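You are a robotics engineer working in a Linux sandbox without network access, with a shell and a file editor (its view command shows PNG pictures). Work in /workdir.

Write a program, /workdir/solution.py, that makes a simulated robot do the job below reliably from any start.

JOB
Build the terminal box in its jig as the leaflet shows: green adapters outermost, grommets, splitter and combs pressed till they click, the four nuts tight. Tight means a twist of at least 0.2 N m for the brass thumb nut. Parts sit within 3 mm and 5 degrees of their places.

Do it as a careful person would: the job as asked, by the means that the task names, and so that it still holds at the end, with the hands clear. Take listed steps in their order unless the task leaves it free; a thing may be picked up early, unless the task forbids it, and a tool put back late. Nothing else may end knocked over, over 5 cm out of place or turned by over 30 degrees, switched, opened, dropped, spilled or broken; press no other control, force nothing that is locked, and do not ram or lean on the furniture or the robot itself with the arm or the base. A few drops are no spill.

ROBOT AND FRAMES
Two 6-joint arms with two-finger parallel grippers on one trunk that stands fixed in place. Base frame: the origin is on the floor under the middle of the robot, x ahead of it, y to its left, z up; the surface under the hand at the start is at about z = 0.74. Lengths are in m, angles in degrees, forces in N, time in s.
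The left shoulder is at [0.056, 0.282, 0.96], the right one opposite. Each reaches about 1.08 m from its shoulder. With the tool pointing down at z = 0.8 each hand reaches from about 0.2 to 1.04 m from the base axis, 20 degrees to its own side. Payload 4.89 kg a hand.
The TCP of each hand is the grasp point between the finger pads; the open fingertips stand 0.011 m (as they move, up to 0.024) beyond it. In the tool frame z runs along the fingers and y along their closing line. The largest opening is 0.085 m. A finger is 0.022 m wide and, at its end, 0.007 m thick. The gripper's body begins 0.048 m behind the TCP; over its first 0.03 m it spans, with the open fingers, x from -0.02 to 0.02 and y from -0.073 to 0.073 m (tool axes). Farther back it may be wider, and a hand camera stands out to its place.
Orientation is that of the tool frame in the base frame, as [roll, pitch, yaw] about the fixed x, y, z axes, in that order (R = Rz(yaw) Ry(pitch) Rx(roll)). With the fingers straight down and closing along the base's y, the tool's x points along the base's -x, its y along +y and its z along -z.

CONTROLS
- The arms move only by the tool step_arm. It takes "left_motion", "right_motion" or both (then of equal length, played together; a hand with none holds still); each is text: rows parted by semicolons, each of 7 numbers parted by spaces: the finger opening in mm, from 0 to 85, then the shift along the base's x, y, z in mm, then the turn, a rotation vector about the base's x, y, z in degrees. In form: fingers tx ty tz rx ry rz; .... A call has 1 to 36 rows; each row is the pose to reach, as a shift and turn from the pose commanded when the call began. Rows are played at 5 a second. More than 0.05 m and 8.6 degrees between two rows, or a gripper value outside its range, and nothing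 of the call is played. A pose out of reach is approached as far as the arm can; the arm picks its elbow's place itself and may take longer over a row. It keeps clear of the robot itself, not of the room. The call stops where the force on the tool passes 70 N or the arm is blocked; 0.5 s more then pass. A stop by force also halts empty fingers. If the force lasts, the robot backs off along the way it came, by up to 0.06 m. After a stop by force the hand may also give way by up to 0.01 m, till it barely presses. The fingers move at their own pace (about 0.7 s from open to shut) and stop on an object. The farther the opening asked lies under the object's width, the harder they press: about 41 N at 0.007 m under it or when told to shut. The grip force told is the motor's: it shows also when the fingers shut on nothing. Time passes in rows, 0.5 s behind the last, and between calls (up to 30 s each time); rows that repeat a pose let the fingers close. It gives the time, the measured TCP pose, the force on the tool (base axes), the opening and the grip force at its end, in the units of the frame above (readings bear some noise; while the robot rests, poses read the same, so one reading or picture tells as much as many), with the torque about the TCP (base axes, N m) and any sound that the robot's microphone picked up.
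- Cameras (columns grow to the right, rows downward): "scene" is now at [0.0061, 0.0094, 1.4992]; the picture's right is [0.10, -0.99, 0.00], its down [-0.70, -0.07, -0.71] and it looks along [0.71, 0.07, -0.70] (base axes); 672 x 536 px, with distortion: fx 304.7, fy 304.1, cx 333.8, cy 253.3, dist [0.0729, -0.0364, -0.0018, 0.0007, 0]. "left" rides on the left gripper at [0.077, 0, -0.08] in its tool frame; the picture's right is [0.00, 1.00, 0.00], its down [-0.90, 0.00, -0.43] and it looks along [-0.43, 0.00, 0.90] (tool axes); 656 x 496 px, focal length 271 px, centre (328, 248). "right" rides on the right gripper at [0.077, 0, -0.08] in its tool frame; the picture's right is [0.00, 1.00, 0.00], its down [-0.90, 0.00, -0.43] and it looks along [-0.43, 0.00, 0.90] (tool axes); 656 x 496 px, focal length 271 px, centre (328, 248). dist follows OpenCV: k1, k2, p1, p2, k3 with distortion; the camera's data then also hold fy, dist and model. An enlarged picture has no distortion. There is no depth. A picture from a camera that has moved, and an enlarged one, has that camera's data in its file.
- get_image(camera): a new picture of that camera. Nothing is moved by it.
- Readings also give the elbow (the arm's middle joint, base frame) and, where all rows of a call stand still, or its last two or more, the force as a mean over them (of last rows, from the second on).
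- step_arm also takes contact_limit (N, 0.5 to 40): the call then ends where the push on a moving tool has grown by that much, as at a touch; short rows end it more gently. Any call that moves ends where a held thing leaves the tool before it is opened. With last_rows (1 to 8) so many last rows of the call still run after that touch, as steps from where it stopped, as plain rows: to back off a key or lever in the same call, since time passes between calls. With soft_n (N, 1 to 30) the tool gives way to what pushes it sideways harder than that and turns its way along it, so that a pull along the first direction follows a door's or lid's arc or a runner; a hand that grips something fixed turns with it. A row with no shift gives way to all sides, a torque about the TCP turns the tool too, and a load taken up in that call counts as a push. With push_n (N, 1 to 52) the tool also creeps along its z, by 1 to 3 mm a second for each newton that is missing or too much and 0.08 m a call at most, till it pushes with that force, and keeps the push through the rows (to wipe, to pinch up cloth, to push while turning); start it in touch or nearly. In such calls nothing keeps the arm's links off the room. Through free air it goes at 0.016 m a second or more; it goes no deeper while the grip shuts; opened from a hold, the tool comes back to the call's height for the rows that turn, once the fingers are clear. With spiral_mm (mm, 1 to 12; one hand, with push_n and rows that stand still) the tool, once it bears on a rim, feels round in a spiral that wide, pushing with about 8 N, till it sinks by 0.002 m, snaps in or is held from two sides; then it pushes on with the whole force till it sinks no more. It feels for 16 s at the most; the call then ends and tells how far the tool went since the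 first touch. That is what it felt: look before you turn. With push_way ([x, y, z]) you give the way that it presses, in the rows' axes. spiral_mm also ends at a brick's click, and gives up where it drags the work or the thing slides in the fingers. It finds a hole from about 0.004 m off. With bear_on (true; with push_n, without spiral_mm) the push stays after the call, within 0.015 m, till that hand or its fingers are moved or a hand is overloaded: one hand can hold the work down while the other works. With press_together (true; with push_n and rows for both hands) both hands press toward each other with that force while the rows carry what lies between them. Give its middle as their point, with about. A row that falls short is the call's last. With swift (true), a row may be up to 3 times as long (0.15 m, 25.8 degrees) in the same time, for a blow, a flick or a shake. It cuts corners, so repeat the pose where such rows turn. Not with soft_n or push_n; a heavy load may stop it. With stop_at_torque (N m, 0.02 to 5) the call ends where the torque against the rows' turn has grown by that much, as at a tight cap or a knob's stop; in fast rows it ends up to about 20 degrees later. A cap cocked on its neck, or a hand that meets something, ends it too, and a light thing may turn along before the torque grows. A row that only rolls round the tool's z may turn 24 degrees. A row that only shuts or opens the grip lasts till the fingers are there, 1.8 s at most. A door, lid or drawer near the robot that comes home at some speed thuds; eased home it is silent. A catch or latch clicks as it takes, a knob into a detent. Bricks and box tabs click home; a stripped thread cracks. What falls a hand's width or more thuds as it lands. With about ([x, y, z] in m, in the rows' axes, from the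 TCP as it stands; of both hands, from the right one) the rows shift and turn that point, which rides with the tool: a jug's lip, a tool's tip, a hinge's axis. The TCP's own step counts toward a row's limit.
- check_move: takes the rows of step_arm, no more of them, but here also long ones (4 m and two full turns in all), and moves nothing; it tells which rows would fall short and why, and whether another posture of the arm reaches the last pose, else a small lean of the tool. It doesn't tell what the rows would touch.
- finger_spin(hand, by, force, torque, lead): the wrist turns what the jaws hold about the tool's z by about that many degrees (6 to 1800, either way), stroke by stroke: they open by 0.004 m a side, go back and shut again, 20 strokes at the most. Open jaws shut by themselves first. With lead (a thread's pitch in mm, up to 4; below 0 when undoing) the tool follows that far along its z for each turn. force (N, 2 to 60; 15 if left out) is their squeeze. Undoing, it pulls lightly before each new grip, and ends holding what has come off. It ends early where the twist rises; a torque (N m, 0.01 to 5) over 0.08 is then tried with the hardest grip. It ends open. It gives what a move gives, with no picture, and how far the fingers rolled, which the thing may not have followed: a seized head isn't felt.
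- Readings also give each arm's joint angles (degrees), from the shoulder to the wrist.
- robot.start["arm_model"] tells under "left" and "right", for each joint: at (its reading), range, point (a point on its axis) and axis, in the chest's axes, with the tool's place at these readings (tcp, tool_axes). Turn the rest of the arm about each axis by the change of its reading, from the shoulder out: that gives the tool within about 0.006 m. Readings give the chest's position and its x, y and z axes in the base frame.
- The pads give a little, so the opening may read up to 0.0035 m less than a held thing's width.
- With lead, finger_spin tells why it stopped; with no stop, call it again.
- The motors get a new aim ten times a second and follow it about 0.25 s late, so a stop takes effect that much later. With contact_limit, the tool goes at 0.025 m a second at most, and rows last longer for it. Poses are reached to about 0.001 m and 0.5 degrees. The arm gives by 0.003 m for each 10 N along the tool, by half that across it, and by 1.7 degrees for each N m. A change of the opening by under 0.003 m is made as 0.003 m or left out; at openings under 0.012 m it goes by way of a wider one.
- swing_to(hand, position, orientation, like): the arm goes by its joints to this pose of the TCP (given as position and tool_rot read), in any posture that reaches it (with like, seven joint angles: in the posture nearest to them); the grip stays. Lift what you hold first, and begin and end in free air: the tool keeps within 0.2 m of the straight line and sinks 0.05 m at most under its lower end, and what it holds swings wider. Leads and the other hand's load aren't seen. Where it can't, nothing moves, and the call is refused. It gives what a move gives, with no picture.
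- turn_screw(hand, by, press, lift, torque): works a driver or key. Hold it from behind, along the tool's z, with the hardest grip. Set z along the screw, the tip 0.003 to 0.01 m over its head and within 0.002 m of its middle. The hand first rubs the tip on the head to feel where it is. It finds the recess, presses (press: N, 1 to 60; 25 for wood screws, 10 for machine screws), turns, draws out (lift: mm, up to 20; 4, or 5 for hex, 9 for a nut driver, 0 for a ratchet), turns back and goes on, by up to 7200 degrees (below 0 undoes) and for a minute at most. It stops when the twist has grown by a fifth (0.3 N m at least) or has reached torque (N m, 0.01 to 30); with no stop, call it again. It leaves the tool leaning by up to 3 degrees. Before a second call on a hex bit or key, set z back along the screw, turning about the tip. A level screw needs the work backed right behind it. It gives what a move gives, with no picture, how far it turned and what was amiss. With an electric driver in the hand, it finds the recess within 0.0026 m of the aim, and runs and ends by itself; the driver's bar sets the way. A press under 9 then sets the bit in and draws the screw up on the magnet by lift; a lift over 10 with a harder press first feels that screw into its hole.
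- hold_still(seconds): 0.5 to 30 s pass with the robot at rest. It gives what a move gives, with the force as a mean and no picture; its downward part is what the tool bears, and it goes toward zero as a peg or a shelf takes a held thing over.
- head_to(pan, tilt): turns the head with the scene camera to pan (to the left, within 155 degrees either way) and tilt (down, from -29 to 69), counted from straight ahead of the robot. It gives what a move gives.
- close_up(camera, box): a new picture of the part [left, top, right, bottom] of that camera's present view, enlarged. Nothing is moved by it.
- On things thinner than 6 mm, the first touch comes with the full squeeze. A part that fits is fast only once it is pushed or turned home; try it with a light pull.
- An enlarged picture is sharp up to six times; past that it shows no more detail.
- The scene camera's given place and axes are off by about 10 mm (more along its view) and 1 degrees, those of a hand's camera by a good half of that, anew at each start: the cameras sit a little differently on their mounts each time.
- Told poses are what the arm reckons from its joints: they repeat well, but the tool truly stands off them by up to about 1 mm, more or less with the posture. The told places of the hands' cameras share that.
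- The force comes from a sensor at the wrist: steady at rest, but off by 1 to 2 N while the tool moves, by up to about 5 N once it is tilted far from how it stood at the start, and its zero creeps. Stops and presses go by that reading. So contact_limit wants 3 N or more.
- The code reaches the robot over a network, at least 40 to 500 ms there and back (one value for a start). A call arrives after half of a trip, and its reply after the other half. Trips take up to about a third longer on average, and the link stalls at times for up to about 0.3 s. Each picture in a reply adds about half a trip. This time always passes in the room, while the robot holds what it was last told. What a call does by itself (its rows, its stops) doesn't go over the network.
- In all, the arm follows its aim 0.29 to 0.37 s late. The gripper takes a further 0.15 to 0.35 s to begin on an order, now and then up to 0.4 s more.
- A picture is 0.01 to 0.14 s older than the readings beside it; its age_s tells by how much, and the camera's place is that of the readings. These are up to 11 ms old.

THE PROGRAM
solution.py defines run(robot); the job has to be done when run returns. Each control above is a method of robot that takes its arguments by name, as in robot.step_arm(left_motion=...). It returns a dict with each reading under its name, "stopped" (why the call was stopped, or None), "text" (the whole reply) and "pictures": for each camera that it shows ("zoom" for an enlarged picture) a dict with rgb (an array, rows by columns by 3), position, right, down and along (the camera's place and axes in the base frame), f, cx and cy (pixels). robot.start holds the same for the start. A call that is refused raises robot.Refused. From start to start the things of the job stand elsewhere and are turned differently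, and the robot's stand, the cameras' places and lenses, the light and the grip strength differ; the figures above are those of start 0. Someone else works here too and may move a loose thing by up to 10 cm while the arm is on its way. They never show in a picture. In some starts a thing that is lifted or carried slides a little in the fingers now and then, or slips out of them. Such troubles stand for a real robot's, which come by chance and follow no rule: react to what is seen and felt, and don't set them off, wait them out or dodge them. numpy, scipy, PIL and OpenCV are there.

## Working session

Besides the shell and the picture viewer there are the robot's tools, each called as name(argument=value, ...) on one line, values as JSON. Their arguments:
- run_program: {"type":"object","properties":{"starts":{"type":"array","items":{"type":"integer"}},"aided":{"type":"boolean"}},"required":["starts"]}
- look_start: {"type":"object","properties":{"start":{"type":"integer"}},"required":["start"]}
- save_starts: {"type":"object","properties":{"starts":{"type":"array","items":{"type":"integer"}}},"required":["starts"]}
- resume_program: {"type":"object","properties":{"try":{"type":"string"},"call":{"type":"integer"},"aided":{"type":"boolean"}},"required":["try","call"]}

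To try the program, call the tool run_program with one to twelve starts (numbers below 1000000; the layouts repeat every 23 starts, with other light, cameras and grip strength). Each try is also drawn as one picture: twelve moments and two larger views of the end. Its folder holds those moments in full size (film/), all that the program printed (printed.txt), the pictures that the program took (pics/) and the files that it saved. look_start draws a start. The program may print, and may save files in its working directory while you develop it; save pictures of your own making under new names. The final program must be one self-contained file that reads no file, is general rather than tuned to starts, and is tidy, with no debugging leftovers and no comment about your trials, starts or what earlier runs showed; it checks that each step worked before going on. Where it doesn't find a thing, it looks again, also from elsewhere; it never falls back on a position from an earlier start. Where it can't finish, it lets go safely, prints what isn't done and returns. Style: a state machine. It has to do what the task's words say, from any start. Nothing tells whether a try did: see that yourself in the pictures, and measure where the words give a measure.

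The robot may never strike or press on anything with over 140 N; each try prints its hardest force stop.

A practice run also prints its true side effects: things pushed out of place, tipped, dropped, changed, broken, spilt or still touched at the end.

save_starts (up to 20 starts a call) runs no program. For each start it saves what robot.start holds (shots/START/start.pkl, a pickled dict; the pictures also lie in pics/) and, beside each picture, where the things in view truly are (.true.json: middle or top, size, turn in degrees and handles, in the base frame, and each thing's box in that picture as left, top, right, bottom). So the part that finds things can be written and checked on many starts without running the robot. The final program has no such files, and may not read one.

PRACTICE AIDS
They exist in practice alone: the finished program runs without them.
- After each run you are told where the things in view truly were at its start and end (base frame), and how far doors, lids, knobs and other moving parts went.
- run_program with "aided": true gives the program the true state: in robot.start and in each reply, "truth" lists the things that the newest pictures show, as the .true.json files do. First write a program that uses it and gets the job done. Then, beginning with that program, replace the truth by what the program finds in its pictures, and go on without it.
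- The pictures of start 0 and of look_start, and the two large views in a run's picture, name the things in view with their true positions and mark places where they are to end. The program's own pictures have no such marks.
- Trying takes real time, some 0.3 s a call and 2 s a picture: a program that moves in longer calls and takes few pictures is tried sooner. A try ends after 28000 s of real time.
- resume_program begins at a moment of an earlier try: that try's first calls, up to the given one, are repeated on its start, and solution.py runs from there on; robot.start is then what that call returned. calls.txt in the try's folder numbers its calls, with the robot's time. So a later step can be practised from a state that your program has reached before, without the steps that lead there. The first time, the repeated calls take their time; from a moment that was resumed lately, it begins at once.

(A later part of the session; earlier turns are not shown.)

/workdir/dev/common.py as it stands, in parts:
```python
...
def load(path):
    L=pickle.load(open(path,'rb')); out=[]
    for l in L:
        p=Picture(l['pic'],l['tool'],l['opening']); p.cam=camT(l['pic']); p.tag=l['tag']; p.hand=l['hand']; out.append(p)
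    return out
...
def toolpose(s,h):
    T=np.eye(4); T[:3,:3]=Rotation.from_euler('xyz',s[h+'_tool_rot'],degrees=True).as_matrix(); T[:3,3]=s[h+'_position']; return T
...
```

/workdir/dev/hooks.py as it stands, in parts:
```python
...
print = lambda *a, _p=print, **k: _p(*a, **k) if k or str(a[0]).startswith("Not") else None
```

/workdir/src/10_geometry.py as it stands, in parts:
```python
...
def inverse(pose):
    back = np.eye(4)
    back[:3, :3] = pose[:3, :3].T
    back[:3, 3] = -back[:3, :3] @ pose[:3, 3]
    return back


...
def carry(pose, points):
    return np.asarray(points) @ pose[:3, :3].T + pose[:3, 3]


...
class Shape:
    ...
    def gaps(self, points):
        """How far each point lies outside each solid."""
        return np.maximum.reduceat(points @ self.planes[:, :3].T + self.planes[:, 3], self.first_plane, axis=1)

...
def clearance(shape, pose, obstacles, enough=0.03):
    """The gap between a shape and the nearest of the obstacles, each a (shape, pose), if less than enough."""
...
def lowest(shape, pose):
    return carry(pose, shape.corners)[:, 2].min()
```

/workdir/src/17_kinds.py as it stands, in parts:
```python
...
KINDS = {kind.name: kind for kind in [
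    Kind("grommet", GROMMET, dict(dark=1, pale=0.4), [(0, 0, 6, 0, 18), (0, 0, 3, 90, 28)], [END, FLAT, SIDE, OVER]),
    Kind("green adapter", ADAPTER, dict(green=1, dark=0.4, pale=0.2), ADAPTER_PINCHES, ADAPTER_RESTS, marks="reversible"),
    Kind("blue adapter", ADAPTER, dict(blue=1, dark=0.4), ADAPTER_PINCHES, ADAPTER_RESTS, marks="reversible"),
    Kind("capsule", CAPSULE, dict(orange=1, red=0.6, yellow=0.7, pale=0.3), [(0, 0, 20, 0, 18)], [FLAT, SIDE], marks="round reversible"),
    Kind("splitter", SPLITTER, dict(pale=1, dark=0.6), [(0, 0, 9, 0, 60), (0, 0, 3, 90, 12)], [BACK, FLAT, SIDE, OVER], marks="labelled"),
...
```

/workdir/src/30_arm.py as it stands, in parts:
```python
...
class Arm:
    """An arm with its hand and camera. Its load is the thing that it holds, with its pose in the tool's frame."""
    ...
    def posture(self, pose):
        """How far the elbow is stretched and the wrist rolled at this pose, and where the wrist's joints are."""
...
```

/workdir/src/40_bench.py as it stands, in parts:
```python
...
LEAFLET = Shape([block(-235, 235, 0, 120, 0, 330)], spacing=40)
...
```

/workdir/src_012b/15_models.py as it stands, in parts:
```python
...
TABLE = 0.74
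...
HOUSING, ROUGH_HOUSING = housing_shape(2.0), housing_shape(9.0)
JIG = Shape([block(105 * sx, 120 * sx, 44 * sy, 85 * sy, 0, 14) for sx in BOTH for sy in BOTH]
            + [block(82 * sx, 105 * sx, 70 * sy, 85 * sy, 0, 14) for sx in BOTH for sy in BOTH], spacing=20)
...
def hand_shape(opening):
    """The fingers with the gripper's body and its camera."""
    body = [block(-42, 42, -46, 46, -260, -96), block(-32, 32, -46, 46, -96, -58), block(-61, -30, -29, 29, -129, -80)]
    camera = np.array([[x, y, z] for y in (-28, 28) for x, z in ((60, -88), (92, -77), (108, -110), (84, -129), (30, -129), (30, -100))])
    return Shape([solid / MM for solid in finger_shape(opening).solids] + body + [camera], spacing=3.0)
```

```bash
cd /workdir && cat src/20_vision.py src/25_finding.py
```

```text
# ---------------------------------------------------------------------------------------------------------------------
# Fitting models to the edges in pictures
# ---------------------------------------------------------------------------------------------------------------------

class Picture:
    """A picture with its lens, and the pose and opening of the hand that took it."""

    def __init__(self, data, tool, opening):
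        self.rgb, self.tool, self.opening = data["rgb"], tool, opening
        self.focal, self.centre = data["f"], np.array([data["cx"], data["cy"]]) - 0.5
        self.size = np.array(self.rgb.shape[1::-1])

    def smooth(self):
        return cv2.GaussianBlur(np.sqrt(self.rgb.astype(np.float32) + 4) * 16, (0, 0), 0.8)

    def pixels(self, points):
        """Where points given in the camera's frame appear."""
        return points[..., :2] / np.maximum(points[..., 2:], 1e-3) * self.focal + self.centre

    def rays(self, pixels):
        return np.c_[(np.asarray(pixels, float) - self.centre) / self.focal, np.ones(len(pixels))]

    def shows(self, pixels, border=3):
        return np.all((pixels > border) & (pixels < self.size - 1 - border), axis=-1)

    def steps(self, pixels, normals, reach):
        """The strength of the colour step at half-pixel offsets along each normal."""
        offsets = np.arange(-2 * reach - 1, 2 * reach + 2) / 2
        profile = 0.0
        for aside in (-1.5, 0.0, 1.5):
            middle = pixels + aside * normals[:, ::-1] * [1, -1]
            spots = (middle[:, None] + offsets[:, None] * normals[:, None]).astype(np.float32)
            profile = profile + cv2.remap(self.smooth, spots, None, cv2.INTER_CUBIC, borderMode=cv2.BORDER_REPLICATE) / 3
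        return offsets[1:-1], np.linalg.norm(profile[:, 2:] - profile[:, :-2], axis=2) / math.sqrt(3)


class Sight:
    """One shape in one picture. pose(x) is its pose in the camera's frame; screens are (shape, pose) that may hide it."""

    def __init__(self, picture, shape, pose, screens=()):
        self.picture, self.shape, self.pose, self.screens = picture, shape, pose, screens

    def choose(self, x):
        pose = self.pose(x)
        chosen, outer = self.shape.facing(inverse(pose)[:3, 3])
        seen = carry(pose, self.shape.points[chosen])
        keep = self.picture.shows(self.picture.pixels(seen)) & (seen[:, 2] > 0.02)
        for screen, screen_pose in self.screens:
            back = inverse(screen_pose)
            keep[keep] = ~screen.hides(back[:3, 3], carry(back, seen[keep]))
        self.chosen, self.outer = chosen[keep], outer[keep]

    def project(self, x):
        return self.picture.pixels(carry(self.pose(x), self.shape.points[self.chosen]))

    def measure(self, x, reach_mm):
        """Per edge point: pixel, normal, offset to the likeliest edge in pixels, its clarity, and pixels per mm."""
        pose, picture = self.pose(x), self.picture
        seen = carry(pose, self.shape.points[self.chosen])
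        pixels = picture.pixels(seen)
        along = picture.pixels(seen + self.shape.tangents[self.chosen] @ pose[:3, :3].T * MM) - pixels
        scale = picture.focal * MM / seen[:, 2]
        length = np.linalg.norm(along, axis=1) + 1e-9
        normals = along[:, ::-1] * [1, -1] / length[:, None]
        reach = np.maximum(reach_mm * scale, 1.5)
        offsets, strength = picture.steps(pixels, normals, int(np.clip(1.5 * np.median(reach), 3, 60)))
        before, here, after = strength[:, :-2], strength[:, 1:-1], strength[:, 2:]
        clarity = here ** 2 / (here ** 2 + 4.0 ** 2)
        score = ((here > before) & (here >= after)) * clarity * here ** 0.5
        best = np.argmax(score * np.exp(-(offsets[1:-1] / reach[:, None]) ** 2), axis=1)
        rows = np.arange(len(best))
        before, here, after = before[rows, best], here[rows, best], after[rows, best]
        offset = offsets[1:-1][best] + 0.25 * np.clip((after - before) / (2 * here - before - after + 1e-6), -1, 1)
        weight = self.shape.share[self.chosen] * np.minimum(1.0, length / scale)
        return pixels, normals, offset, clarity[rows, best] * (score[rows, best] > 0), weight, scale


Fit = namedtuple("Fit", "x support supports seen evidence")


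def fit(sights, spread, reaches=(4, 2, 1, 0.5), start=None):
    """Finds the numbers x, each expected within its spread of zero, that lay the shapes' edges on the pictures' edges.

    support is the share of the visible edges that were found, supports that in each sight, and seen their length in mm.
    evidence weighs one reading of a picture against another: edges found closely, less those that should have shown.
    """
    spread = np.asarray(spread, float)
    free = np.flatnonzero(spread > 0)
    x = np.zeros(len(spread)) if start is None else np.array(start, float)
    prior = np.diag(spread[free] ** -2.0)
    found, total, evidence = np.zeros((3, len(sights)))
    for reach, first in itertools.product(reaches, (True, False, False)):
        normal, pull = prior.copy(), -prior @ x[free]
        for number, sight in enumerate(sights):
            if first:
                sight.choose(x)
            found[number] = total[number] = evidence[number] = 0.0
            if len(sight.chosen):
                pixels, normals, offset, clarity, weight, scale = sight.measure(x, reach)
                slopes = np.array([((sight.project(x + 0.01 * np.eye(len(x))[k]) - pixels) * normals).sum(1) / 0.01
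                                   for k in free]).T
                weight = weight * sight.shape.spacing / MM
                noise = np.hypot(0.5, 0.2 * scale)
                trust = weight * clarity / noise ** 2 / 4 / (1 + (offset / np.maximum(0.4 * reach * scale, 0.5)) ** 2)
                normal += slopes.T @ (slopes * trust[:, None])
                pull += slopes.T @ (trust * offset)
                found[number] = weight @ (clarity * np.exp(-(offset / np.maximum(0.45 * scale, 1.1)) ** 2))
                total[number] = weight.sum()
                close = clarity * np.exp(-(offset / np.maximum(0.25 * scale, 1.1)) ** 2)
                evidence[number] = weight @ (close - (1 - close) * np.where(sight.outer, 1.0, 0.3))
        x[free] += np.linalg.solve(normal, pull)
    return Fit(x, found.sum() / (total.sum() + 1e-9), found / (total + 1e-9), total.sum(), evidence.sum())




# ---------------------------------------------------------------------------------------------------------------------
# Finding things by their tint and outline
# ---------------------------------------------------------------------------------------------------------------------

TINTS = ["table", "pale", "dark", "blue", "green", "yellow", "orange", "red"]
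TABLE_CHROMA = np.array([-0.22, 0.19])


def colour_of(rgb):
    """Red against green, blue against green, and brightness, all as logarithms."""
    logs = np.log(np.asarray(rgb, np.float32) + 12)
    return np.stack([logs[..., 0] - logs[..., 1], logs[..., 2] - logs[..., 1], logs.mean(-1)], -1)


def table_colour(picture):
    colours = colour_of(picture.rgb[:picture.size[1] * 3 // 5]).reshape(-1, 3)
    return np.median(colours[(colours[:, 1] - colours[:, 0] > 0.25) & (colours[:, 1] > 0.06)], axis=0)


def tint_map(picture, table):
    """For each pixel, the number of its tint. The table's colour serves as the white balance."""
    colours = colour_of(cv2.GaussianBlur(picture.rgb, (0, 0), 0.7)) - table
    chroma, light = colours[..., :2] + TABLE_CHROMA, colours[..., 2]
    strength = np.linalg.norm(chroma, axis=-1) / np.linalg.norm(TABLE_CHROMA)
    hue = np.degrees(np.arctan2(chroma[..., 1], chroma[..., 0]))
    bluish, greyish = (hue > 70) & (hue < 170), strength < 0.55
    rules = {"dark": (light < -0.45) & greyish | (light < -0.9) & (strength < 1.3), "pale": greyish,
             "blue": bluish & (strength > 1.55), "table": bluish, "green": np.abs(hue) > 125, "yellow": hue < -57, "orange": hue < -22}
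    return np.select(list(rules.values()), [TINTS.index(name) for name in rules], TINTS.index("red"))


def silhouette(picture, shape, pose, window=None, scale=1.0):
    """The pixels that a shape covers, within a window (left, top, width, height) of the picture shrunk by scale."""
    left, top, width, height = window or (0, 0, *picture.size)
    mask = np.zeros((round(height * scale), round(width * scale)), np.uint8)
    for solid in shape.solids:
        seen = carry(pose, solid)
        if seen[:, 2].max() > 0.02:
            pixels = (picture.pixels(np.maximum(seen, [-9, -9, 0.01])) - (left, top) + 0.5) * scale - 0.5
            cv2.fillConvexPoly(mask, cv2.convexHull(np.round(pixels * 8).astype(np.int32)), 1, shift=3)
    return mask > 0


def grown(mask, pixels):
    disc = cv2.getStructuringElement(cv2.MORPH_ELLIPSE, (2 * abs(round(pixels)) + 1,) * 2)
    return (cv2.dilate if pixels > 0 else cv2.erode)(mask.astype(np.uint8), disc) > 0


def middle_of(mask):
    return np.argwhere(mask).mean(0)[::-1]


def on_plane(picture, camera, pixels, height):
    """The points at this height that show at these pixels."""
    rays = picture.rays(pixels) @ camera[:3, :3].T
    return camera[:3, 3] + rays * ((height - camera[2, 3]) / np.minimum(rays[:, 2:], -0.05))


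def filled(mask):
    hull = np.zeros(mask.shape, np.uint8)
    if mask.any():
        cv2.fillConvexPoly(hull, cv2.convexHull(cv2.findNonZero(mask.astype(np.uint8))), 1)
    return hull > 0


class Patch:
    """A connected piece of a picture that isn't table, cut out with some margin and shrunk to a handy size."""

    def __init__(self, picture, camera, mask, hidden):
        left, top, width, height = cv2.boundingRect(mask.astype(np.uint8))
        pad = max(width, height) // 2 + 3
        self.picture, self.camera, self.back = picture, camera, inverse(camera)
        self.window = (left - pad, top - pad, width + 2 * pad, height + 2 * pad)
        self.scale = min(2.0, 130 / max(self.window[2:]))
        self.mask, self.open = self.cut(mask), self.cut(~hidden)
        self.hull = filled(self.mask) & self.open
        self.pixel, self.whole = middle_of(mask), (grown(mask, 2) & hidden).sum() < 0.15 * (grown(mask, 2) & ~mask).sum()

    def cut(self, mask):
        left, top, width, height = self.window
        edge = (self.scale - 1) / 2
        warp = np.array([[self.scale, 0, edge - left * self.scale], [0, self.scale, edge - top * self.scale]])
        return cv2.warpAffine(mask.astype(np.float32), warp, (round(width * self.scale), round(height * self.scale))) > 0.5

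    def drawn(self, shape, pose, hulls=False):
        """How well the shape at this pose covers the patch, or the one's hull the other's, and where it would show."""
        whole = silhouette(self.picture, shape, self.back @ pose, self.window, self.scale)
        shown, mask = whole & self.open, self.mask
        in_sight = shown.sum() / max(whole.sum(), 1)
        if hulls:
            shown, mask = filled(shown) & self.open, self.hull
        return (shown & mask).sum() / max((shown | mask).sum(), 1) * in_sight ** 0.35, shown

    def match(self, shape, rest, yaw, floor):
        """The overlap of the hulls and the pose of the shape, lying so, when its middle is put on the patch's."""
        height = floor + carry(rest, shape.corners)[:, 2].max() / 2
        aim = self.pixel
        for _ in range(4):
            x, y, _ = on_plane(self.picture, self.camera, [aim], height)[0]
            pose = shift(x, y, floor) @ turn("z", yaw) @ rest
            overlap, shown = self.drawn(shape, pose, hulls=True)
            if not shown.any() or not self.hull.any():
                break
            aim = aim + (middle_of(self.hull) - middle_of(shown)) / self.scale
        return overlap, pose

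    def best_match(self, shape, rest, floor, yaws):
        _, pose = max((self.match(shape, rest, yaw, floor) for yaw in yaws), key=lambda one: one[0])
        for size, hulls in ((4, True), (4, True), (2, True), (2, False), (1, False)):
            best = self.drawn(shape, pose, hulls)[0]
            for axis, sign in itertools.product((0, 1, 5) if len(yaws) > 1 else (0, 1), BOTH):
                place = shift(*(pose @ inverse(rest))[:3, 3])
                other = place @ nudge(np.eye(6)[axis] * sign * size) @ inverse(place) @ pose
                overlap = self.drawn(shape, other, hulls)[0]
                if overlap > best:
                    best, pose = overlap, other
        return best, pose


class Overview:
    """A picture sorted into table, patches on it, and what lies beyond it or behind the screens."""

    def __init__(self, picture, camera, table, screens):
        self.picture, self.camera, self.tints = picture, camera, tint_map(picture, table)
        self.per_mm = picture.focal * MM / (camera[2, 3] - TABLE)
        _, labels, stats, _ = cv2.connectedComponentsWithStats(grown(self.tints == 0, -2).astype(np.uint8))
        large = np.flatnonzero(stats[1:, 4] > 0.15 * stats[1:, 4].max(initial=0)) + 1
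        beyond = np.ones(self.tints.shape, np.uint8)
        self.rim = np.zeros((0, 2))
        if len(large):
            self.rim = cv2.convexHull(cv2.findNonZero(np.isin(labels, large).astype(np.uint8)))[:, 0]
            cv2.fillConvexPoly(beyond, self.rim, 0)
        self.hidden = beyond > 0
        self.hidden[[0, -1]] = self.hidden[:, [0, -1]] = True
        for shape, pose in screens:
            self.hidden |= grown(silhouette(picture, shape, pose), 1 + 2 * self.per_mm)

    def patches(self, narrowest=0.0):
        """Each patch, without its pieces that are narrower than so many mm, and the share of each tint in it."""
        mask = grown(grown((self.tints > 0) & ~self.hidden, 1 + self.per_mm / 2), -1 - self.per_mm / 2) & ~self.hidden
        if narrowest:
            mask &= grown(grown(mask, -narrowest * self.per_mm / 2), (narrowest / 2 + 15) * self.per_mm)
        count, labels, stats, _ = cv2.connectedComponentsWithStats(mask.astype(np.uint8))
        for label in range(1, count):
            if stats[label, 4] > 60 * self.per_mm ** 2:
                piece = labels == label
                core = grown(piece, -1) if grown(piece, -1).sum() > 0.3 * piece.sum() else piece
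                shares = np.bincount(self.tints[core], minlength=len(TINTS))[1:]
                yield Patch(self.picture, self.camera, piece, self.hidden), dict(zip(TINTS[1:], shares / max(shares.sum(), 1)))

    def things(self, kinds, known, any_rest):
        """The best reading of each patch as a known thing or a part of these kinds, and whether it shows whole.

        The first of the kinds is being worked with, and so the likeliest to lie in an unusual way.
        """
        for patch, shares in self.patches():
            def tinted(kind, pose):
                usual = abs(pose[2, :3] @ kind.rests[0][2, :3] - 1) < 0.1
                return sum(min(shares[name], most) for name, most in (kind.tints if usual else kind.underside).items())

            readings = [Thing(thing.kind, thing.pose, 1.05 * patch.drawn(thing.kind.shape, thing.pose)[0] * tinted(thing.kind, thing.pose))
                        for thing in known if thing.kind in kinds and not thing.propped]
            for kind in kinds:
                for rest in kind.rests if any_rest else kind.rests[:1]:
                    if tinted(kind, rest) > 0.4 and patch.match(kind.shape, rest, 0, TABLE)[0] > 0.2:
                        yaws = [0] if kind.round and abs(rest[2, 2]) > 0.9 else range(0, 360 if kind.round else 180, 12)
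                        overlap, pose = patch.best_match(kind.shape, rest, TABLE, yaws)
                        likely = 1.0 if rest is kind.rests[0] else 0.97 if kind is kinds[0] else 0.8
                        readings.append(Thing(kind, pose, overlap * tinted(kind, rest) * likely))
            best = max(readings, key=lambda thing: thing.score, default=None)
            if best:
                best.rivals = [one.pose for one in readings if one is not best and one.kind is best.kind and one.score > 0.8 * best.score]
                yield best, patch.whole

    def foot_points(self, housing):
        """Points behind the housing, in its frame, where the bare table ends at something wide and pale."""
        x, y = np.meshgrid(np.arange(-0.4, 0.4, 0.01), np.arange(0.17, 0.37, 0.002), indexing="ij")
        pixels = self.picture.pixels(carry(inverse(self.camera) @ housing, np.stack([x, y, 0 * x], -1)))
        columns, rows = np.clip(pixels.round().astype(int), 0, self.picture.size - 1).transpose(2, 0, 1)
        tints = np.where(self.hidden[rows, columns], -1, self.tints[rows, columns])
        runs = np.lib.stride_tricks.sliding_window_view(tints, 18, axis=1)
        ends = np.all(runs[..., :3] == 0, -1) & np.all(runs[..., 3:] > 0, -1) & ((runs == 1).sum(-1) > 6)
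        return np.c_[x[:, 3:-14][ends], y[:, 3:-14][ends]]

    def is_gone(self, thing):
        """Whether bare table shows where the thing should be."""
        covered = silhouette(self.picture, thing.kind.shape, inverse(self.camera) @ thing.pose)
        shown = covered & ~self.hidden
        return shown.sum() > max(0.5 * covered.sum(), 20) and (self.tints[shown] == 0).mean() > 0.8
```

```bash
cd /workdir && cat dev/t_fall.py dev/mkcases.py dev/ed.py dev/calls.py dev/sum.py dev/showm.py; ls cases | head -50; ls runs | tail -30
```

```text
# t_fall.py CASE... : the search on saved cases; overlays go to v/f_CASE.png
exec(open('/workdir/dev/common.py').read())
import time
def case(name):
    C=pickle.load(open(f'/workdir/cases/{name}.pkl','rb')); st=C['state']; k=C['hand']=='right'
    arms=[Arm(None,h) for h in('left','right')]
    for a,m,c in zip(arms,st['mounts'],st['colours']): a.mount,a.table_colour=m,c
    b=Bench(); b.housing=st['housing']; b.top=st['top']; b.loose=[Thing(KINDS[a],p,sc) for a,p,sc in st['loose']]
    b.built=[(KINDS[a].shape,s) for a,s in st['built']]; b.leaflet=[(LEAFLET,p) for p in st['leaflet']]
    return b,arms,arms[k],KINDS[st['kind']],[Picture(p['data'],p['tool'],p['opening']) for p in C['pics']],np.r_[st['astray'][:2],TABLE+0.025]
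if __name__=='__main__':
  for name in sys.argv[1:]:
    b,arms,arm,kind,P,near=case(name); t0=time.process_time()
    rims=newcomers(arm,P[0],P[1],near); cam=P[1].tool@arm.mount
    rim=rims[0]; point=on_plane(P[1],cam,[(rim.min(0)+rim.max(0))/2],TABLE+0.025)[0]
    g=list(fallen_poses(b,arm,kind,P[2:],cam[:3,3],point)); t1=time.process_time()
    t=fit_fallen(b,arm,kind,g,P[2:]); pickle.dump((t.pose,t.score,t.propped),open(f'/workdir/cases/{name}.res','wb'))
    print('%s %s %.2f%s gap%.0f %.0f+%.0fs'%(name[4:],kind.name[:5],t.score,'' if t.propped else 'F',1000*clearance(kind.shape,t.pose,b.obstacles()),t1-t0,time.process_time()-t1),end=' | ',flush=True)
    im=[draw([s],np.zeros(6),0.5) for s in sights_of(b,arm,t,P[2:])(t.pose)]
    w=P[1].rgb[:,:,::-1].copy(); cv2.polylines(w,[rim.astype(np.int32)],True,(255,0,255),1); u,v=np.clip(rim.mean(0).astype(int)-[164,124],0,[328,248])
    im=[w[v:v+248,u:u+328].copy()]+im
    for i in im: cv2.putText(i,'%s %.2f'%(name[4:],t.score),(4,20),0,0.7,(0,0,255),2)
    cv2.imwrite(f'/workdir/v/f_{name}.png',np.hstack(im))
# mkcases.py RUN : saves each first LOCATE as cases/RUN_START_N.pkl
exec(open('/workdir/dev/common.py').read())
import os,re
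os.makedirs('/workdir/cases',exist_ok=True)
for d in sorted(glob.glob(f'/workdir/runs/{sys.argv[1]}_start*')):
    D=pickle.load(open(d+'/log.pkl','rb')); P={p.n:p for p in loadrun(d)}; first=False
    for l in open(d+'/trace.txt'):
        w=l.split()
        if len(w)<2: continue
        n=int(w[0].strip('[]')) if w[0][0]=='[' and w[0][-1]==']' else 0
        if 'has slipped' in l: first=True
        if w[1]=='newcomers=': ref,after=int(w[3]),n
        if w[1]=='fit_fallen=' and first:
            first=False; st=[x for x in D['notes'] if x['who']=='state' and x['n']<n][-1]
            ns=[k for k in P if k<=n][-3:]
            pics=[dict(data=dict(rgb=P[k].rgb,f=P[k].focal,cx=P[k].centre[0]+0.5,cy=P[k].centre[1]+0.5),tool=P[k].tool,opening=P[k].opening) for k in [ref,after]+ns]
            pickle.dump(dict(state=st,pics=pics,hand=P[n].hand),open(f'/workdir/cases/{sys.argv[1]}_{d.split("start")[-1]}_{n}.pkl','wb'))
def sub(f,a,b,new):
    s=open(f).read(); i=s.index(a); j=s.index(b,i) if b else len(s); open(f,'w').write(s[:i]+new+s[j:])
def rep(f,a,b):
    s=open(f).read(); assert a in s,a; open(f,'w').write(s.replace(a,b))
GEO,MOD,KIN,VIS,FIN,ARM,BEN,MEA,JOB=['/workdir/src/'+n+'.py' for n in '10_geometry 15_models 17_kinds 20_vision 25_finding 30_arm 40_bench 45_measuring 50_job'.split()]
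HOOK='/workdir/dev/hooks.py'
FAL='/workdir/src/47_fallen.py'
# calls.py RUN a b : readings of calls a..b
import pickle,sys,numpy as np
np.set_printoptions(suppress=True,precision=1,linewidth=200)
D=pickle.load(open(f'/workdir/runs/{sys.argv[1]}/log.pkl','rb'))
H=[n['housing'] for n in D['notes'] if n['who']=='state'][-1][:3,3].copy(); H[2]=0.74
for e in D['log'][int(sys.argv[2])-1:int(sys.argv[3])]:
    if 'left_position' not in e['reply']: print(e['n'],e['call']); continue
    h=e['args'].get('hand') or ('left' if 'left_motion' in e['args'] else 'right'); r=e['reply']
    print(e['n'],[w for w in e['where'] if w not in('g','play','play_freely','run','call')][-2:],(np.array(r[h+'_position'])-H)*1000,'F',r[h+'_force'],'T',r[h+'_torque'],'op %.1f'%(r[h+'_opening']*1000),r[h+'_grasp_force'],str(r['stopped'] or '').split('hand): ')[-1][:60],r.get('heard') or '',{k:v for k,v in r.items() if not k.startswith(('left','right','chest','head','text','clock','stopped','truth','heard'))} or '')
# sum.py RUN... : one line a step, with only the telling numbers; -t: only steps with trouble
import sys,glob,re
trouble='-t' in sys.argv
for r in [a for a in sys.argv[1:] if a[0]!='-']:
  for d in sorted(glob.glob(f'/workdir/runs/{r}'+('' if 'start' in r else '*'))):
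    print('==',d.split('/')[-1]); line=''; kind=''; ok=0
    def flush(n):
        global line,ok
        if line and (not trouble or re.search(r'!!|SEA|LOC|LEA\[.*A|SPIRAL|\*|=.*=',line) or not kind): print(n,kind,line)
        elif line: ok+=1
        line=''
    last=''
    for l in open(d+'/trace.txt'):
        n,rest=l.rstrip().split(' ',1); w=rest.split()
        if not w: continue
        if w[0] in('AIM','TIGHTEN','LEAVE','SEARCH') and (last=='CHECK' or last=='LEAVE'): flush(n)
        if w[0].isupper() and w[0] not in('MISHAP','DROPPED'): last=w[0]; kind=(' '.join(w[1:-2])[:9]+' '+w[-2][0]) if len(w)>3 else ''
        if w[0]=='AIM': line+=' A'
        elif w[0] in('SEARCH','LEAVE','LOCATE','RETRACE'): line+=' '+w[0][:3]+n
        elif w[0]=='STAGE': line+=' STA'
        elif w[0]=='TIGHTEN': line+=' T'
        elif w[0]=='DROPPED': line+=' inj'
        elif w[0]=='MISHAP': line+=' !!'+n+re.sub('the .* (has slipped|isn.t where|doesn.t go|isn.t between|has shifted).*',r'\1',' '.join(w[1:]))[:70]+'!!'
        elif w[0]=='sup': line+=w[1]
        elif w[0]=='short': line+=' sh'+w[1][:-1]
        elif w[0]=='fit_loose': line+=' p'+re.findall(r'0\.(\d+)\s*\]',rest)[-1].ljust(2,'0') if re.findall(r'0\.(\d+)\s*\]',rest) else ' p0'
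        elif w[0]=='newcomers=': line+=' new%d'%rest.count('(')
        elif w[0]=='fit_fallen=': line+=' F'+n+'{'+re.sub(r'\s+',' ',' '.join(w[1:-2])).replace('. ',' ').replace('.]',']')+'}'
        elif w[0] in('fit_held=','fit_housing','fit_seated'):
            x=[float(v) for v in rest[rest.index('[')+1:rest.index(']')].split()]
            if w[0]=='fit_held=':
                line+=' h%d'%(float(w[-3])*100)+('(%.1f %.1f %.0f)'%(x[0],x[2],x[4]) if abs(x[0])>1 or abs(x[2])>1 or abs(x[4])>2 else '')
            elif w[0]=='fit_housing': line+=(' H%s(%.1f %.1f %.1f)'%(w[-2],*x[:3]) if max(map(abs,x))>1.2 else '')
            else: line+=' = %s z%.1f'%(w[-2].strip('0.]'),x[2])+(' xy%.1f,%.1f'%(x[0],x[1]) if max(abs(x[0]),abs(x[1]))>1.2 else '')+(' tilt%.0f'%max(abs(x[3]),abs(x[4])) if max(abs(x[3]),abs(x[4]))>2 else '')
        elif w[0]=='finger_spin': line+=' %s%s'%(rest.split('rolled: ')[1].split('.')[0],'!' if 'stopped' in rest else '')
        elif w[0]=='step_arm':
            if 'spiral' in rest: line+=' SPIRAL'
            elif 'push_n' in rest: line+=' P'
            if 'heard' in rest: line+='<'+rest.split('heard: ')[1][:4]+'>'
    flush('')
    if trouble: print('   +%d plain'%ok)
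    tb=[l for l in open(d+'/printed.txt') if 'Error' in l or 'Not done' in l]
    if tb: print('  ',len(tb),tb[0].strip()[:150])
# showm.py s0.5 c3 [raw] RUN:n ... : pictures from several runs, with the last fit's points drawn
exec(open('/workdir/dev/common.py').read())
ims=[]; sc=0.5; cols=4; raw=False; gam=0.75; cache={}
for a in sys.argv[1:]:
    if a=='raw': raw=True; continue
    if a=='fit': raw=False; continue
    if ':' not in a:
        if a[0]=='s': sc=float(a[1:])
        elif a[0]=='c': cols=int(a[1:])
        elif a[0]=='g': gam=float(a[1:])
        else: RUN=a
        continue
    s,ns=a.split(':'); d=f'/workdir/runs/{RUN}_start{s}'
    if d not in cache:
        D=pickle.load(open(d+'/log.pkl','rb'))
        files=[f for f in sorted(glob.glob(d+'/pics/*.png'),key=lambda f:int(f.split('/')[-1].split('_')[0])) if not f.split('/')[-1].startswith('000_')]
        cache[d]=D,dict(zip([e['n'] for e in D['log'] if 'pic' in e],files))
    D,F=cache[d]
    for n in ns.split(','):
        n=min(F,key=lambda k:abs(k-int(n))); im=cv2.resize(cv2.imread(F[n]),None,fx=sc,fy=sc,interpolation=cv2.INTER_AREA)
        im=(255*(im/255.)**gam).astype(np.uint8)
        fits=[x for x in D['notes'] if 'pts' in x and any(k==n for k,_ in x['pts'])]
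        if fits and not raw:
            last=[x for x in fits if x['n']==fits[-1]['n']]; b=max(last,key=lambda x:x['support'])
            for k,pts in b['pts']:
                if k==n:
                    for u,v in (pts+0.5)*sc-0.5: cv2.circle(im,(int(u*16),int(v*16)),9,(255,0,255),-1,cv2.LINE_AA,4)
        cv2.putText(im,f'{s}:{n}',(4,16),0,0.5,(0,0,255),2); ims.append(im)
mont(ims,cols)
013_0_126.pkl
013_0_126.res
013_0_442.pkl
013_0_442.res
013_0_544.pkl
013_0_544.res
013_0_65.pkl
013_0_65.res
013_0_90.pkl
013_0_90.res
013_11_164.pkl
013_11_164.res
013_11_66.pkl
013_11_66.res
013_13_208.pkl
013_13_208.res
013_13_307.pkl
013_13_307.res
013_14_157.pkl
013_14_157.res
013_14_303.pkl
013_14_303.res
013_14_394.pkl
013_14_394.res
013_14_43.pkl
013_14_43.res
013_15_171.pkl
013_15_171.res
013_15_279.pkl
013_15_279.res
013_15_422.pkl
013_15_422.res
013_15_666.pkl
013_15_666.res
013_15_73.pkl
013_15_73.res
013_15_785.pkl
013_15_785.res
013_16_186.pkl
013_16_186.res
013_16_345.pkl
013_16_345.res
013_16_673.pkl
013_16_673.res
013_17_187.pkl
013_17_187.res
013_17_252.pkl
013_17_252.res
013_17_46.pkl
013_17_46.res
007_start0
008_start0
009_start0
010_start0
011_start1
011_start8
012_start10
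012_start11
012_start12
012_start13
012_start2
012_start3
012_start4
012_start5
012_start6
012_start7
012_start8
012_start9
013_start0
013_start1
013_start11
013_start13
013_start14
013_start15
013_start16
013_start17
013_start2
013_start3
013_start5
013_start7
```

```bash
cd /workdir && grep -n "" runs/013_start5/trace.txt | awk -F'[][]' '$2>=150 && $2<=260' | cut -d: -f2- | cut -c1-170 | head -50; python3 dev/calls.py 013_start5 200 208 | cut -c1-200
```

```text
[151]     step_arm ['contact_limit'] z 24.6 F [2.7, -1.8, -0.6] op 28.0 stopped in row 11 (left hand): touch
[153]     plan left final [636.12 297.49] -> [822.99 199.91] tilt 0 roll 11->-6 w 18.0 op 30.0 cpu 0.0
[153] AIM grommet left t=395
[156]     sup 106(89) 33(43) 32(42) -5(54)
[156]     plan left final [636.07 296.68] -> [822.99 199.91] tilt 0 roll 11->-6 w 18.0 op 30.0 cpu 7.1
[156] PICK grommet left t=402
[158]      fit_loose [-0.   0.   0.1  0.   0.   0. ] ev 221 sup [0.89 0.91] 305
[163] INSERT grommet left t=421
[163] DROPPED
[164]     step_arm [] z 115.6 F [-0.8, 0.1, 0.5] op 10.1 
[164] MISHAP the grommet has slipped out of the fingers
[164] RECOVER grommet left t=425
[166] RETRACE grommet left t=428
[170]     plan left stage [745.02 239.4 ] -> [780.77 269.19] tilt 45 roll 2->-14 w 18.0 op 25.0 cpu 1.6
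[170] AIM grommet left t=439
[173]     sup 91(85) 14(41) 14(41) -3(55)
[173]     plan left stage [745.18 240.02] -> [770.18 265.02] tilt 0 roll -88->-86 w 28.0 op 40.0 cpu 6.0
[173] PICK grommet left t=451
[175]      fit_loose [-0.1  0.1  0.5  0.   0.  -0. ] ev 221 sup [0.86 0.94] 315
[180] STAGE grommet left t=472
[183]     step_arm ['contact_limit'] z 27.3 F [0.1, -0.2, 0.6] op 28.0 stopped in row 11 (left hand): touch
[185]     plan left final [770.18 265.02] -> [822.99 199.91] tilt 0 roll 3->-6 w 18.0 op 30.0 cpu 0.0
[185] AIM grommet left t=484
[188]     sup 93(85) 17(42) 0(49) -7(53)
[188]     plan left final [770.48 264.99] -> [822.99 199.91] tilt 0 roll 3->-6 w 18.0 op 30.0 cpu 6.1
[188] PICK grommet left t=488
[190]      fit_loose [-0.   0.1  0.4  0.   0.  -0.1] ev 191 sup [0.85 0.88] 312
[195] INSERT grommet left t=506
[195] DROPPED
[196]     step_arm [] z 87.3 F [0.1, 0.0, 0.7] op 10.1 
[196] MISHAP the grommet has slipped out of the fingers
[196] RECOVER grommet left t=510
[198] RETRACE grommet left t=513
[200]     plan left stage [787.73 233.16] -> [779.7  249.55] tilt 0 roll 98->40 w 23.6 op 35.5 cpu 0.2
[200] AIM grommet left t=516
[203]     sup 97(76) 57(69) -64(27) -67(27)
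[203]     plan left stage [788.45 233.57] -> [788.45 258.57] tilt 45 roll 9->-29 w 18.0 op 25.0 cpu 5.5
[203] PICK grommet left t=524
[205]      fit_loose [ 0.   0.1  0.4  0.   0.  -0.1] ev 210 sup [0.77 0.9 ] 341
[207]     step_arm ['contact_limit'] z 35.6 F [0.5, 0.8, 1.3] op 25.5 stopped in row 13 (left hand): touch
[207] MISHAP the fingers met something on their way to the grommet
[207] RECOVER grommet left t=541
[208]     plan left stage [788.47 233.68] -> [788.47 258.68] tilt 45 roll 9->-29 w 18.0 op 25.0 cpu 0.4
[208] AIM grommet left t=544
[212]     sup 73(75) 37(63) -80(25) -92(19)
[212]     plan left stage [788.71 233.81] -> [788.71 258.81] tilt 45 roll 9->-29 w 18.0 op 25.0 cpu 3.4
[212] PICK grommet left t=549
[214]      fit_loose [-0.  -0.1  0.1  0.   0.   0.6] ev 149 sup [0.72 0.89] 330
[216]     step_arm ['contact_limit'] z 34.7 F [0.0, 0.6, 1.3] op 24.8 stopped in row 14 (left hand): touch
[216] MISHAP the fingers met something on their way to the grommet
200 get_image
201 ['travel', 'move'] [-20.3 102.6 110.1] F [0.0, -0.8, 0.8] T [0.14, 0.0, 0.03] op 85.1 0.1   
202 get_image
203 close_up
204 ['travel', 'move'] [-27.7 138.5  57.8] F [0.9, 0.2, 0.8] T [-0.01, 0.14, -0.05] op 25.5 0.1   
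205 close_up
206 ['pick', 'move'] [-27.7 138.5  57.7] F [0.9, 0.4, 0.6] T [-0.02, 0.13, -0.06] op 25.5 0.1   
207 ['_noted_lower', 'lower'] [-28.4 138.5  35.6] F [0.5, 0.8, 1.3] T [-0.06, 0.14, -0.1] op 25.5 0.1 the force on the tool changed by as much as was asked; the c  
208 ['recover', 'rise'] [-28.8 138.4 108.6] F [0.3, 0.6, 0.3] T [-0.05, 0.04, -0.1] op 25.5 0.1   
```

```bash
cd /workdir && awk -F'[][]' '$2>=420 && $2<=500' runs/013_start13/trace.txt | cut -c1-170 | head -50; cat dev/common.py
```

```text
[421] STAGE blue adapter left t=1258
[423]     step_arm ['contact_limit'] z 32.3 F [-0.1, -0.3, 1.3] op 27.4 stopped in row 11 (left hand): touch
[425]     plan left final [663.32 159.04] -> [810.19  84.71] tilt 0 roll 39->-14 w 27.4 op 39.4 cpu 0.0
[425] LEAVE blue adapter left t=1269
[425]     plan left final [684.85 -91.34] -> [840.19  84.7 ] tilt 0 roll 49->-14 w 27.4 op 39.4 cpu 0.0
[425] AIM green adapter left t=1269
[432]     sup -91(44)** -276(25)** -277(25)**
[432]     plan right stage [685.67 -96.81] -> [685.67 -96.81] tilt 45 roll 4->2 w 27.4 op 39.4 cpu 4.4
[432] AIM green adapter left t=1288
[436]     sup -15(50) -15(50) -78(30) -80(29)
[436]     plan right stage [685.25 -97.07] -> [685.25 -97.07] tilt 45 roll 1->0 w 27.4 op 39.4 cpu 2.9
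[436] PICK green adapter right t=1299
[438]      fit_loose [-0.   0.2 -0.2  0.   0.  -0.2] ev -100 sup [0.5  0.25] 493
[438] MISHAP the green adapter isn't where it was
[438] RECOVER green adapter right t=1306
[439]     plan right stage [685.25 -97.07] -> [685.25 -97.07] tilt 45 roll 1->0 w 27.4 op 39.4 cpu 0.1
[439] AIM green adapter right t=1308
[442]     sup -17(50) -18(50) -19(50) -72(30)
[442]     plan right stage [685.28 -97.15] -> [685.28 -97.15] tilt 45 roll 1->1 w 27.4 op 39.4 cpu 3.0
[442] PICK green adapter right t=1312
[444]      fit_loose [ 0.  -0.1  0.4  0.   0.  -2.2] ev -66 sup [0.46 0.53] 487
[450] STAGE green adapter right t=1329
[454]     plan left final [685.28 -97.15] -> [839.48  84.35] tilt 0 roll -44->-14 w 27.4 op 39.4 cpu 0.0
[454] AIM green adapter right t=1342
[458]     sup 156(82) -53(35) -97(17) -97(17)
[458]     plan left final [686.36 -96.32] -> [840.19  84.7 ] tilt 0 roll -27->-14 w 27.4 op 39.4 cpu 2.7
[458] PICK green adapter left t=1351
[460]      fit_loose [-0.1 -0.1  0.3  0.   0.   0. ] ev 330 sup [0.82 0.87] 492
[465] INSERT green adapter left t=1367
[465] DROPPED
[466]     step_arm [] z 73.2 F [-0.1, -0.1, 0.8] op 27.7 
[466] MISHAP the left arm was stopped: the held thing left the tool
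[466] RECOVER green adapter left t=1373
[468] STAGE green adapter left t=1376
[470]     step_arm ['contact_limit'] z 47.5 F [0.0, -0.3, 1.1] op 27.7 stopped in row 5 (left hand): touch
[472]     plan left final [686.29 -96.39] -> [840.19  84.7 ] tilt 0 roll -27->-14 w 27.4 op 39.4 cpu 0.0
[472] AIM green adapter left t=1385
[475]     sup 138(76) -80(25) -101(19) -101(18)
[475]     plan left final [678.47 -97.21] -> [840.19  84.7 ] tilt 0 roll -31->-14 w 27.4 op 39.4 cpu 2.5
[475] PICK green adapter left t=1388
[477]      fit_loose [-0.  -0.1  0.4  0.   0.   0.1] ev 287 sup [0.75 0.86] 488
[482] INSERT green adapter left t=1403
[482] DROPPED
[483]     step_arm [] z 117.3 F [0.0, -0.1, 0.4] op 19.4 
[483] MISHAP the green adapter has slipped out of the fingers
[483] RECOVER green adapter left t=1407
[485] RETRACE green adapter left t=1409
[487]     plan right stage [ 812.1  -110.25] -> [762.1  -85.25] tilt 45 roll 30->42 w 27.4 op 39.4 cpu 0.1
[487] AIM green adapter left t=1412
[491]     sup -17(50) -44(44) -46(36) -48(36)
import pickle,glob,sys
for f in sorted(glob.glob('/workdir/src/*.py')): exec(compile(open(f).read(),f,'exec'))
np.set_printoptions(suppress=True,linewidth=200,precision=3)
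N=np.eye(4); N[:3,:3]=np.array([[0,-0.90255,-0.43058],[1,0,0],[0,-0.43058,0.90255]]); N[:3,3]=[0.077,0,-0.08]
def camT(p):
    R=np.c_[p['right'],p['down'],p['along']]; u,s,vt=np.linalg.svd(R); T=np.eye(4); T[:3,:3]=u@vt; T[:3,3]=p['position']; return T
def load(path):
    L=pickle.load(open(path,'rb')); out=[]
    for l in L:
        p=Picture(l['pic'],l['tool'],l['opening']); p.cam=camT(l['pic']); p.tag=l['tag']; p.hand=l['hand']; out.append(p)
    return out
def draw(sights,x,scale=2):
    im=cv2.resize(sights[0].picture.rgb[:,:,::-1],None,fx=scale,fy=scale,interpolation=cv2.INTER_CUBIC)
    for s in sights:
        s.choose(x)
        for u,v in (s.project(x)+0.5)*scale-0.5: cv2.circle(im,(int(u*16),int(v*16)),14,(255,0,255),-1,cv2.LINE_AA,4)
    return im
def mont(ims,cols,out='/workdir/v/a.png'):
    h=max(i.shape[0] for i in ims); w=max(i.shape[1] for i in ims); rows=(len(ims)+cols-1)//cols
    M=np.zeros((rows*h,cols*w,3),np.uint8)
    for k,i in enumerate(ims): M[k//cols*h:k//cols*h+i.shape[0],k%cols*w:k%cols*w+i.shape[1]]=i
    cv2.imwrite(out,M)
def ortho(p,Tco,z,x0,x1,y0,y1,res):
    """x to the right, y up; mm in the object's frame"""
    K=np.array([[p.focal,0,p.centre[0]],[0,p.focal,p.centre[1]],[0,0,1]])
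    A=np.array([[res,0,x0],[0,-res,y1],[0,0,z],[0,0,1000]])/1000
    return cv2.warpPerspective(p.rgb[:,:,::-1],K@(Tco@A)[:3],(int((x1-x0)/res),int((y1-y0)/res)),flags=cv2.INTER_CUBIC|cv2.WARP_INVERSE_MAP,borderMode=cv2.BORDER_CONSTANT)
def grid(im,x0,x1,y0,y1,res,step=10):
    im=im.copy(); o=im.copy()
    for x in np.arange(np.ceil(x0/step)*step,x1,step):
        u=int(round((x-x0)/res)); cv2.line(o,(u,0),(u,im.shape[0]),(0,0,255),1); cv2.putText(im,'%d'%x,(u+2,12),0,0.4,(0,0,200),1)
    for y in np.arange(np.ceil(y0/step)*step,y1,step):
        v=int(round((y1-y)/res)); cv2.line(o,(0,v),(im.shape[1],v),(0,0,255),1); cv2.putText(im,'%d'%y,(2,v-2),0,0.4,(0,0,200),1)
    return cv2.addWeighted(im,0.75,o,0.25,0)
def toolpose(s,h):
    T=np.eye(4); T[:3,:3]=Rotation.from_euler('xyz',s[h+'_tool_rot'],degrees=True).as_matrix(); T[:3,3]=s[h+'_position']; return T
def loadrun(d):
    """pictures of a run with the hooks' log"""
    D=pickle.load(open(d+'/log.pkl','rb'))
    files=[f for f in sorted(glob.glob(d+'/pics/*.png'),key=lambda f:int(f.split('/')[-1].split('_')[0])) if not f.split('/')[-1].startswith('000_')]
    es=[e for e in D['log'] if 'pic' in e]; out=[]
    assert len(es)==len(files),(len(es),len(files))
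    for e,f in zip(es,files):
        h=e['args']['camera']
        if h=='scene': continue
        p=Picture(dict(e['pic'],rgb=cv2.imread(f)[:,:,::-1].copy()),toolpose(e['state'],h),e['state'][h+'_opening']*1000)
        p.hand=h;p.n=e['n'];p.truth=e['reply'].get('truth');p.file=f;p.where=e['where'];p.cam=camT(e['pic']); out.append(p)
    return out
PAL=np.array([[200,150,110],[255,255,255],[0,0,0],[255,0,0],[0,200,0],[0,255,255],[0,140,255],[0,0,255]],np.uint8)
def tintview(p,table): return PAL[tint_map(p,table)]
```

```bash
cd /workdir && export OMP_NUM_THREADS=1 OPENBLAS_NUM_THREADS=1 && python3 dev/showm.py 013 s0.6 c3 raw 13:436,438,491 fit 13:436,438,491 raw 5:203,205 fit 5:205
```

```text
(no output)
```

View /workdir/v/a.png

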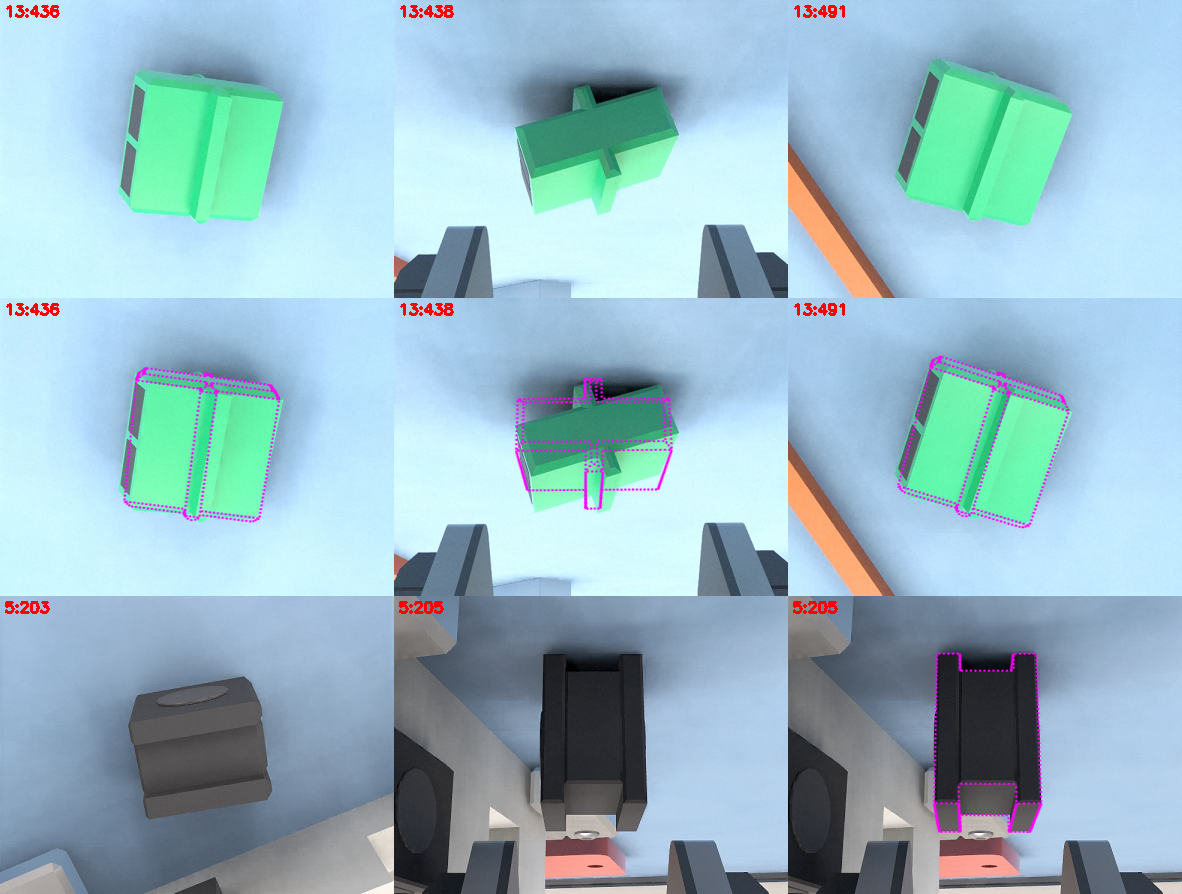

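```bash
cd /workdir && export OMP_NUM_THREADS=1 OPENBLAS_NUM_THREADS=1 && cat > dev/near.py <<'E'
# near.py RUN_startS n... : what the hand was near at these calls
exec(open('/workdir/dev/common.py').read())
D=pickle.load(open(f'/workdir/runs/{sys.argv[1]}/log.pkl','rb'))
for n in map(int,sys.argv[2:]):
    e=D['log'][n-1]; st=[x for x in D['notes'] if x['who']=='state' and x['n']<n][-1]
    h=e['args'].get('hand') or ('left' if 'left_motion' in e['args'] else 'right'); T=toolpose(e['state'],h); op=round(e['state'][h+'_opening']*1000)
    hand=hand_shape(op); H=st['housing']
    obs=[('housing',HOUSING,H),('jig',JIG,H)]+[(a,KINDS[a].shape,H@s) for a,s in st['built']]+[('leaflet',LEAFLET,p) for p in st['leaflet']]+[('~'+a,KINDS[a].shape,p) for a,p,_ in st['loose']]
    print(n,h,'tcp in housing',carry(inverse(H),T[:3,3]).round(3)*1000,'z',(inverse(H)@T)[:3,2].round(2),'x',(inverse(H)@T)[:3,0].round(2),'op',op,'low %.1f'%(1000*(lowest(hand,T)-TABLE)))
    for a,s,p in obs:
        c=clearance(hand,T,[(s,p)],0.04)
        if c<0.04:
            pts=carry(inverse(p)@T,hand.points); k=np.argmin(s.gaps(pts).min(1))
            print('   ',a,'%.1f'%(c*1000),'hand pt',(hand.points[k]*1000).round(0),'at',(carry(inverse(H)@T,hand.points[k])*1000).round(0))
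    print('    wrist',(carry(inverse(H),np.array(Arm(None,h).posture(T).joints))*1000).round(0).tolist())
E
python3 dev/near.py 013_start5 207 216; python3 dev/showm.py 013 s0.8 c2 raw 5:200,202
```

```text
207 left tcp in housing [-139.  -28.   35.] z [ 0.16  0.69 -0.71] x [-0.17 -0.69 -0.71] op 26 low 12.7
    housing 2.6 hand pt [ 14. -40. -26.] at [-106.  -66.   44.]
    jig 9.3 hand pt [ 11. -19.   6.] at [-121.  -36.   23.]
    grommet 0.9 hand pt [ -7. -26.  13.] at [-109.  -21.   31.]
    ~white cassette 17.3 hand pt [ 88.  28. -78.] at [-194. -136.   29.]
    ~grommet 3.9 hand pt [  9. -13.  23.] at [-124.  -22.   13.]
    wrist [[-178.0, -195.0, 206.0], [-179.0, -266.0, 137.0], [-313.0, -264.0, 137.0]]
216 left tcp in housing [-139.  -29.   34.] z [ 0.17  0.69 -0.71] x [-0.16 -0.69 -0.71] op 25 low 11.7
    housing 3.2 hand pt [ 14. -42. -29.] at [-105.  -68.   45.]
    jig 8.7 hand pt [ 11. -19.   6.] at [-121.  -37.   23.]
    grommet 1.6 hand pt [ -6. -26.  15.] at [-110.  -21.   28.]
    ~white cassette 16.9 hand pt [ 88.  28. -78.] at [-193. -137.   28.]
    ~grommet 3.2 hand pt [ 9. 12. 23.] at [-148.  -16.   12.]
    wrist [[-180.0, -195.0, 206.0], [-181.0, -267.0, 136.0], [-315.0, -265.0, 136.0]]
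```

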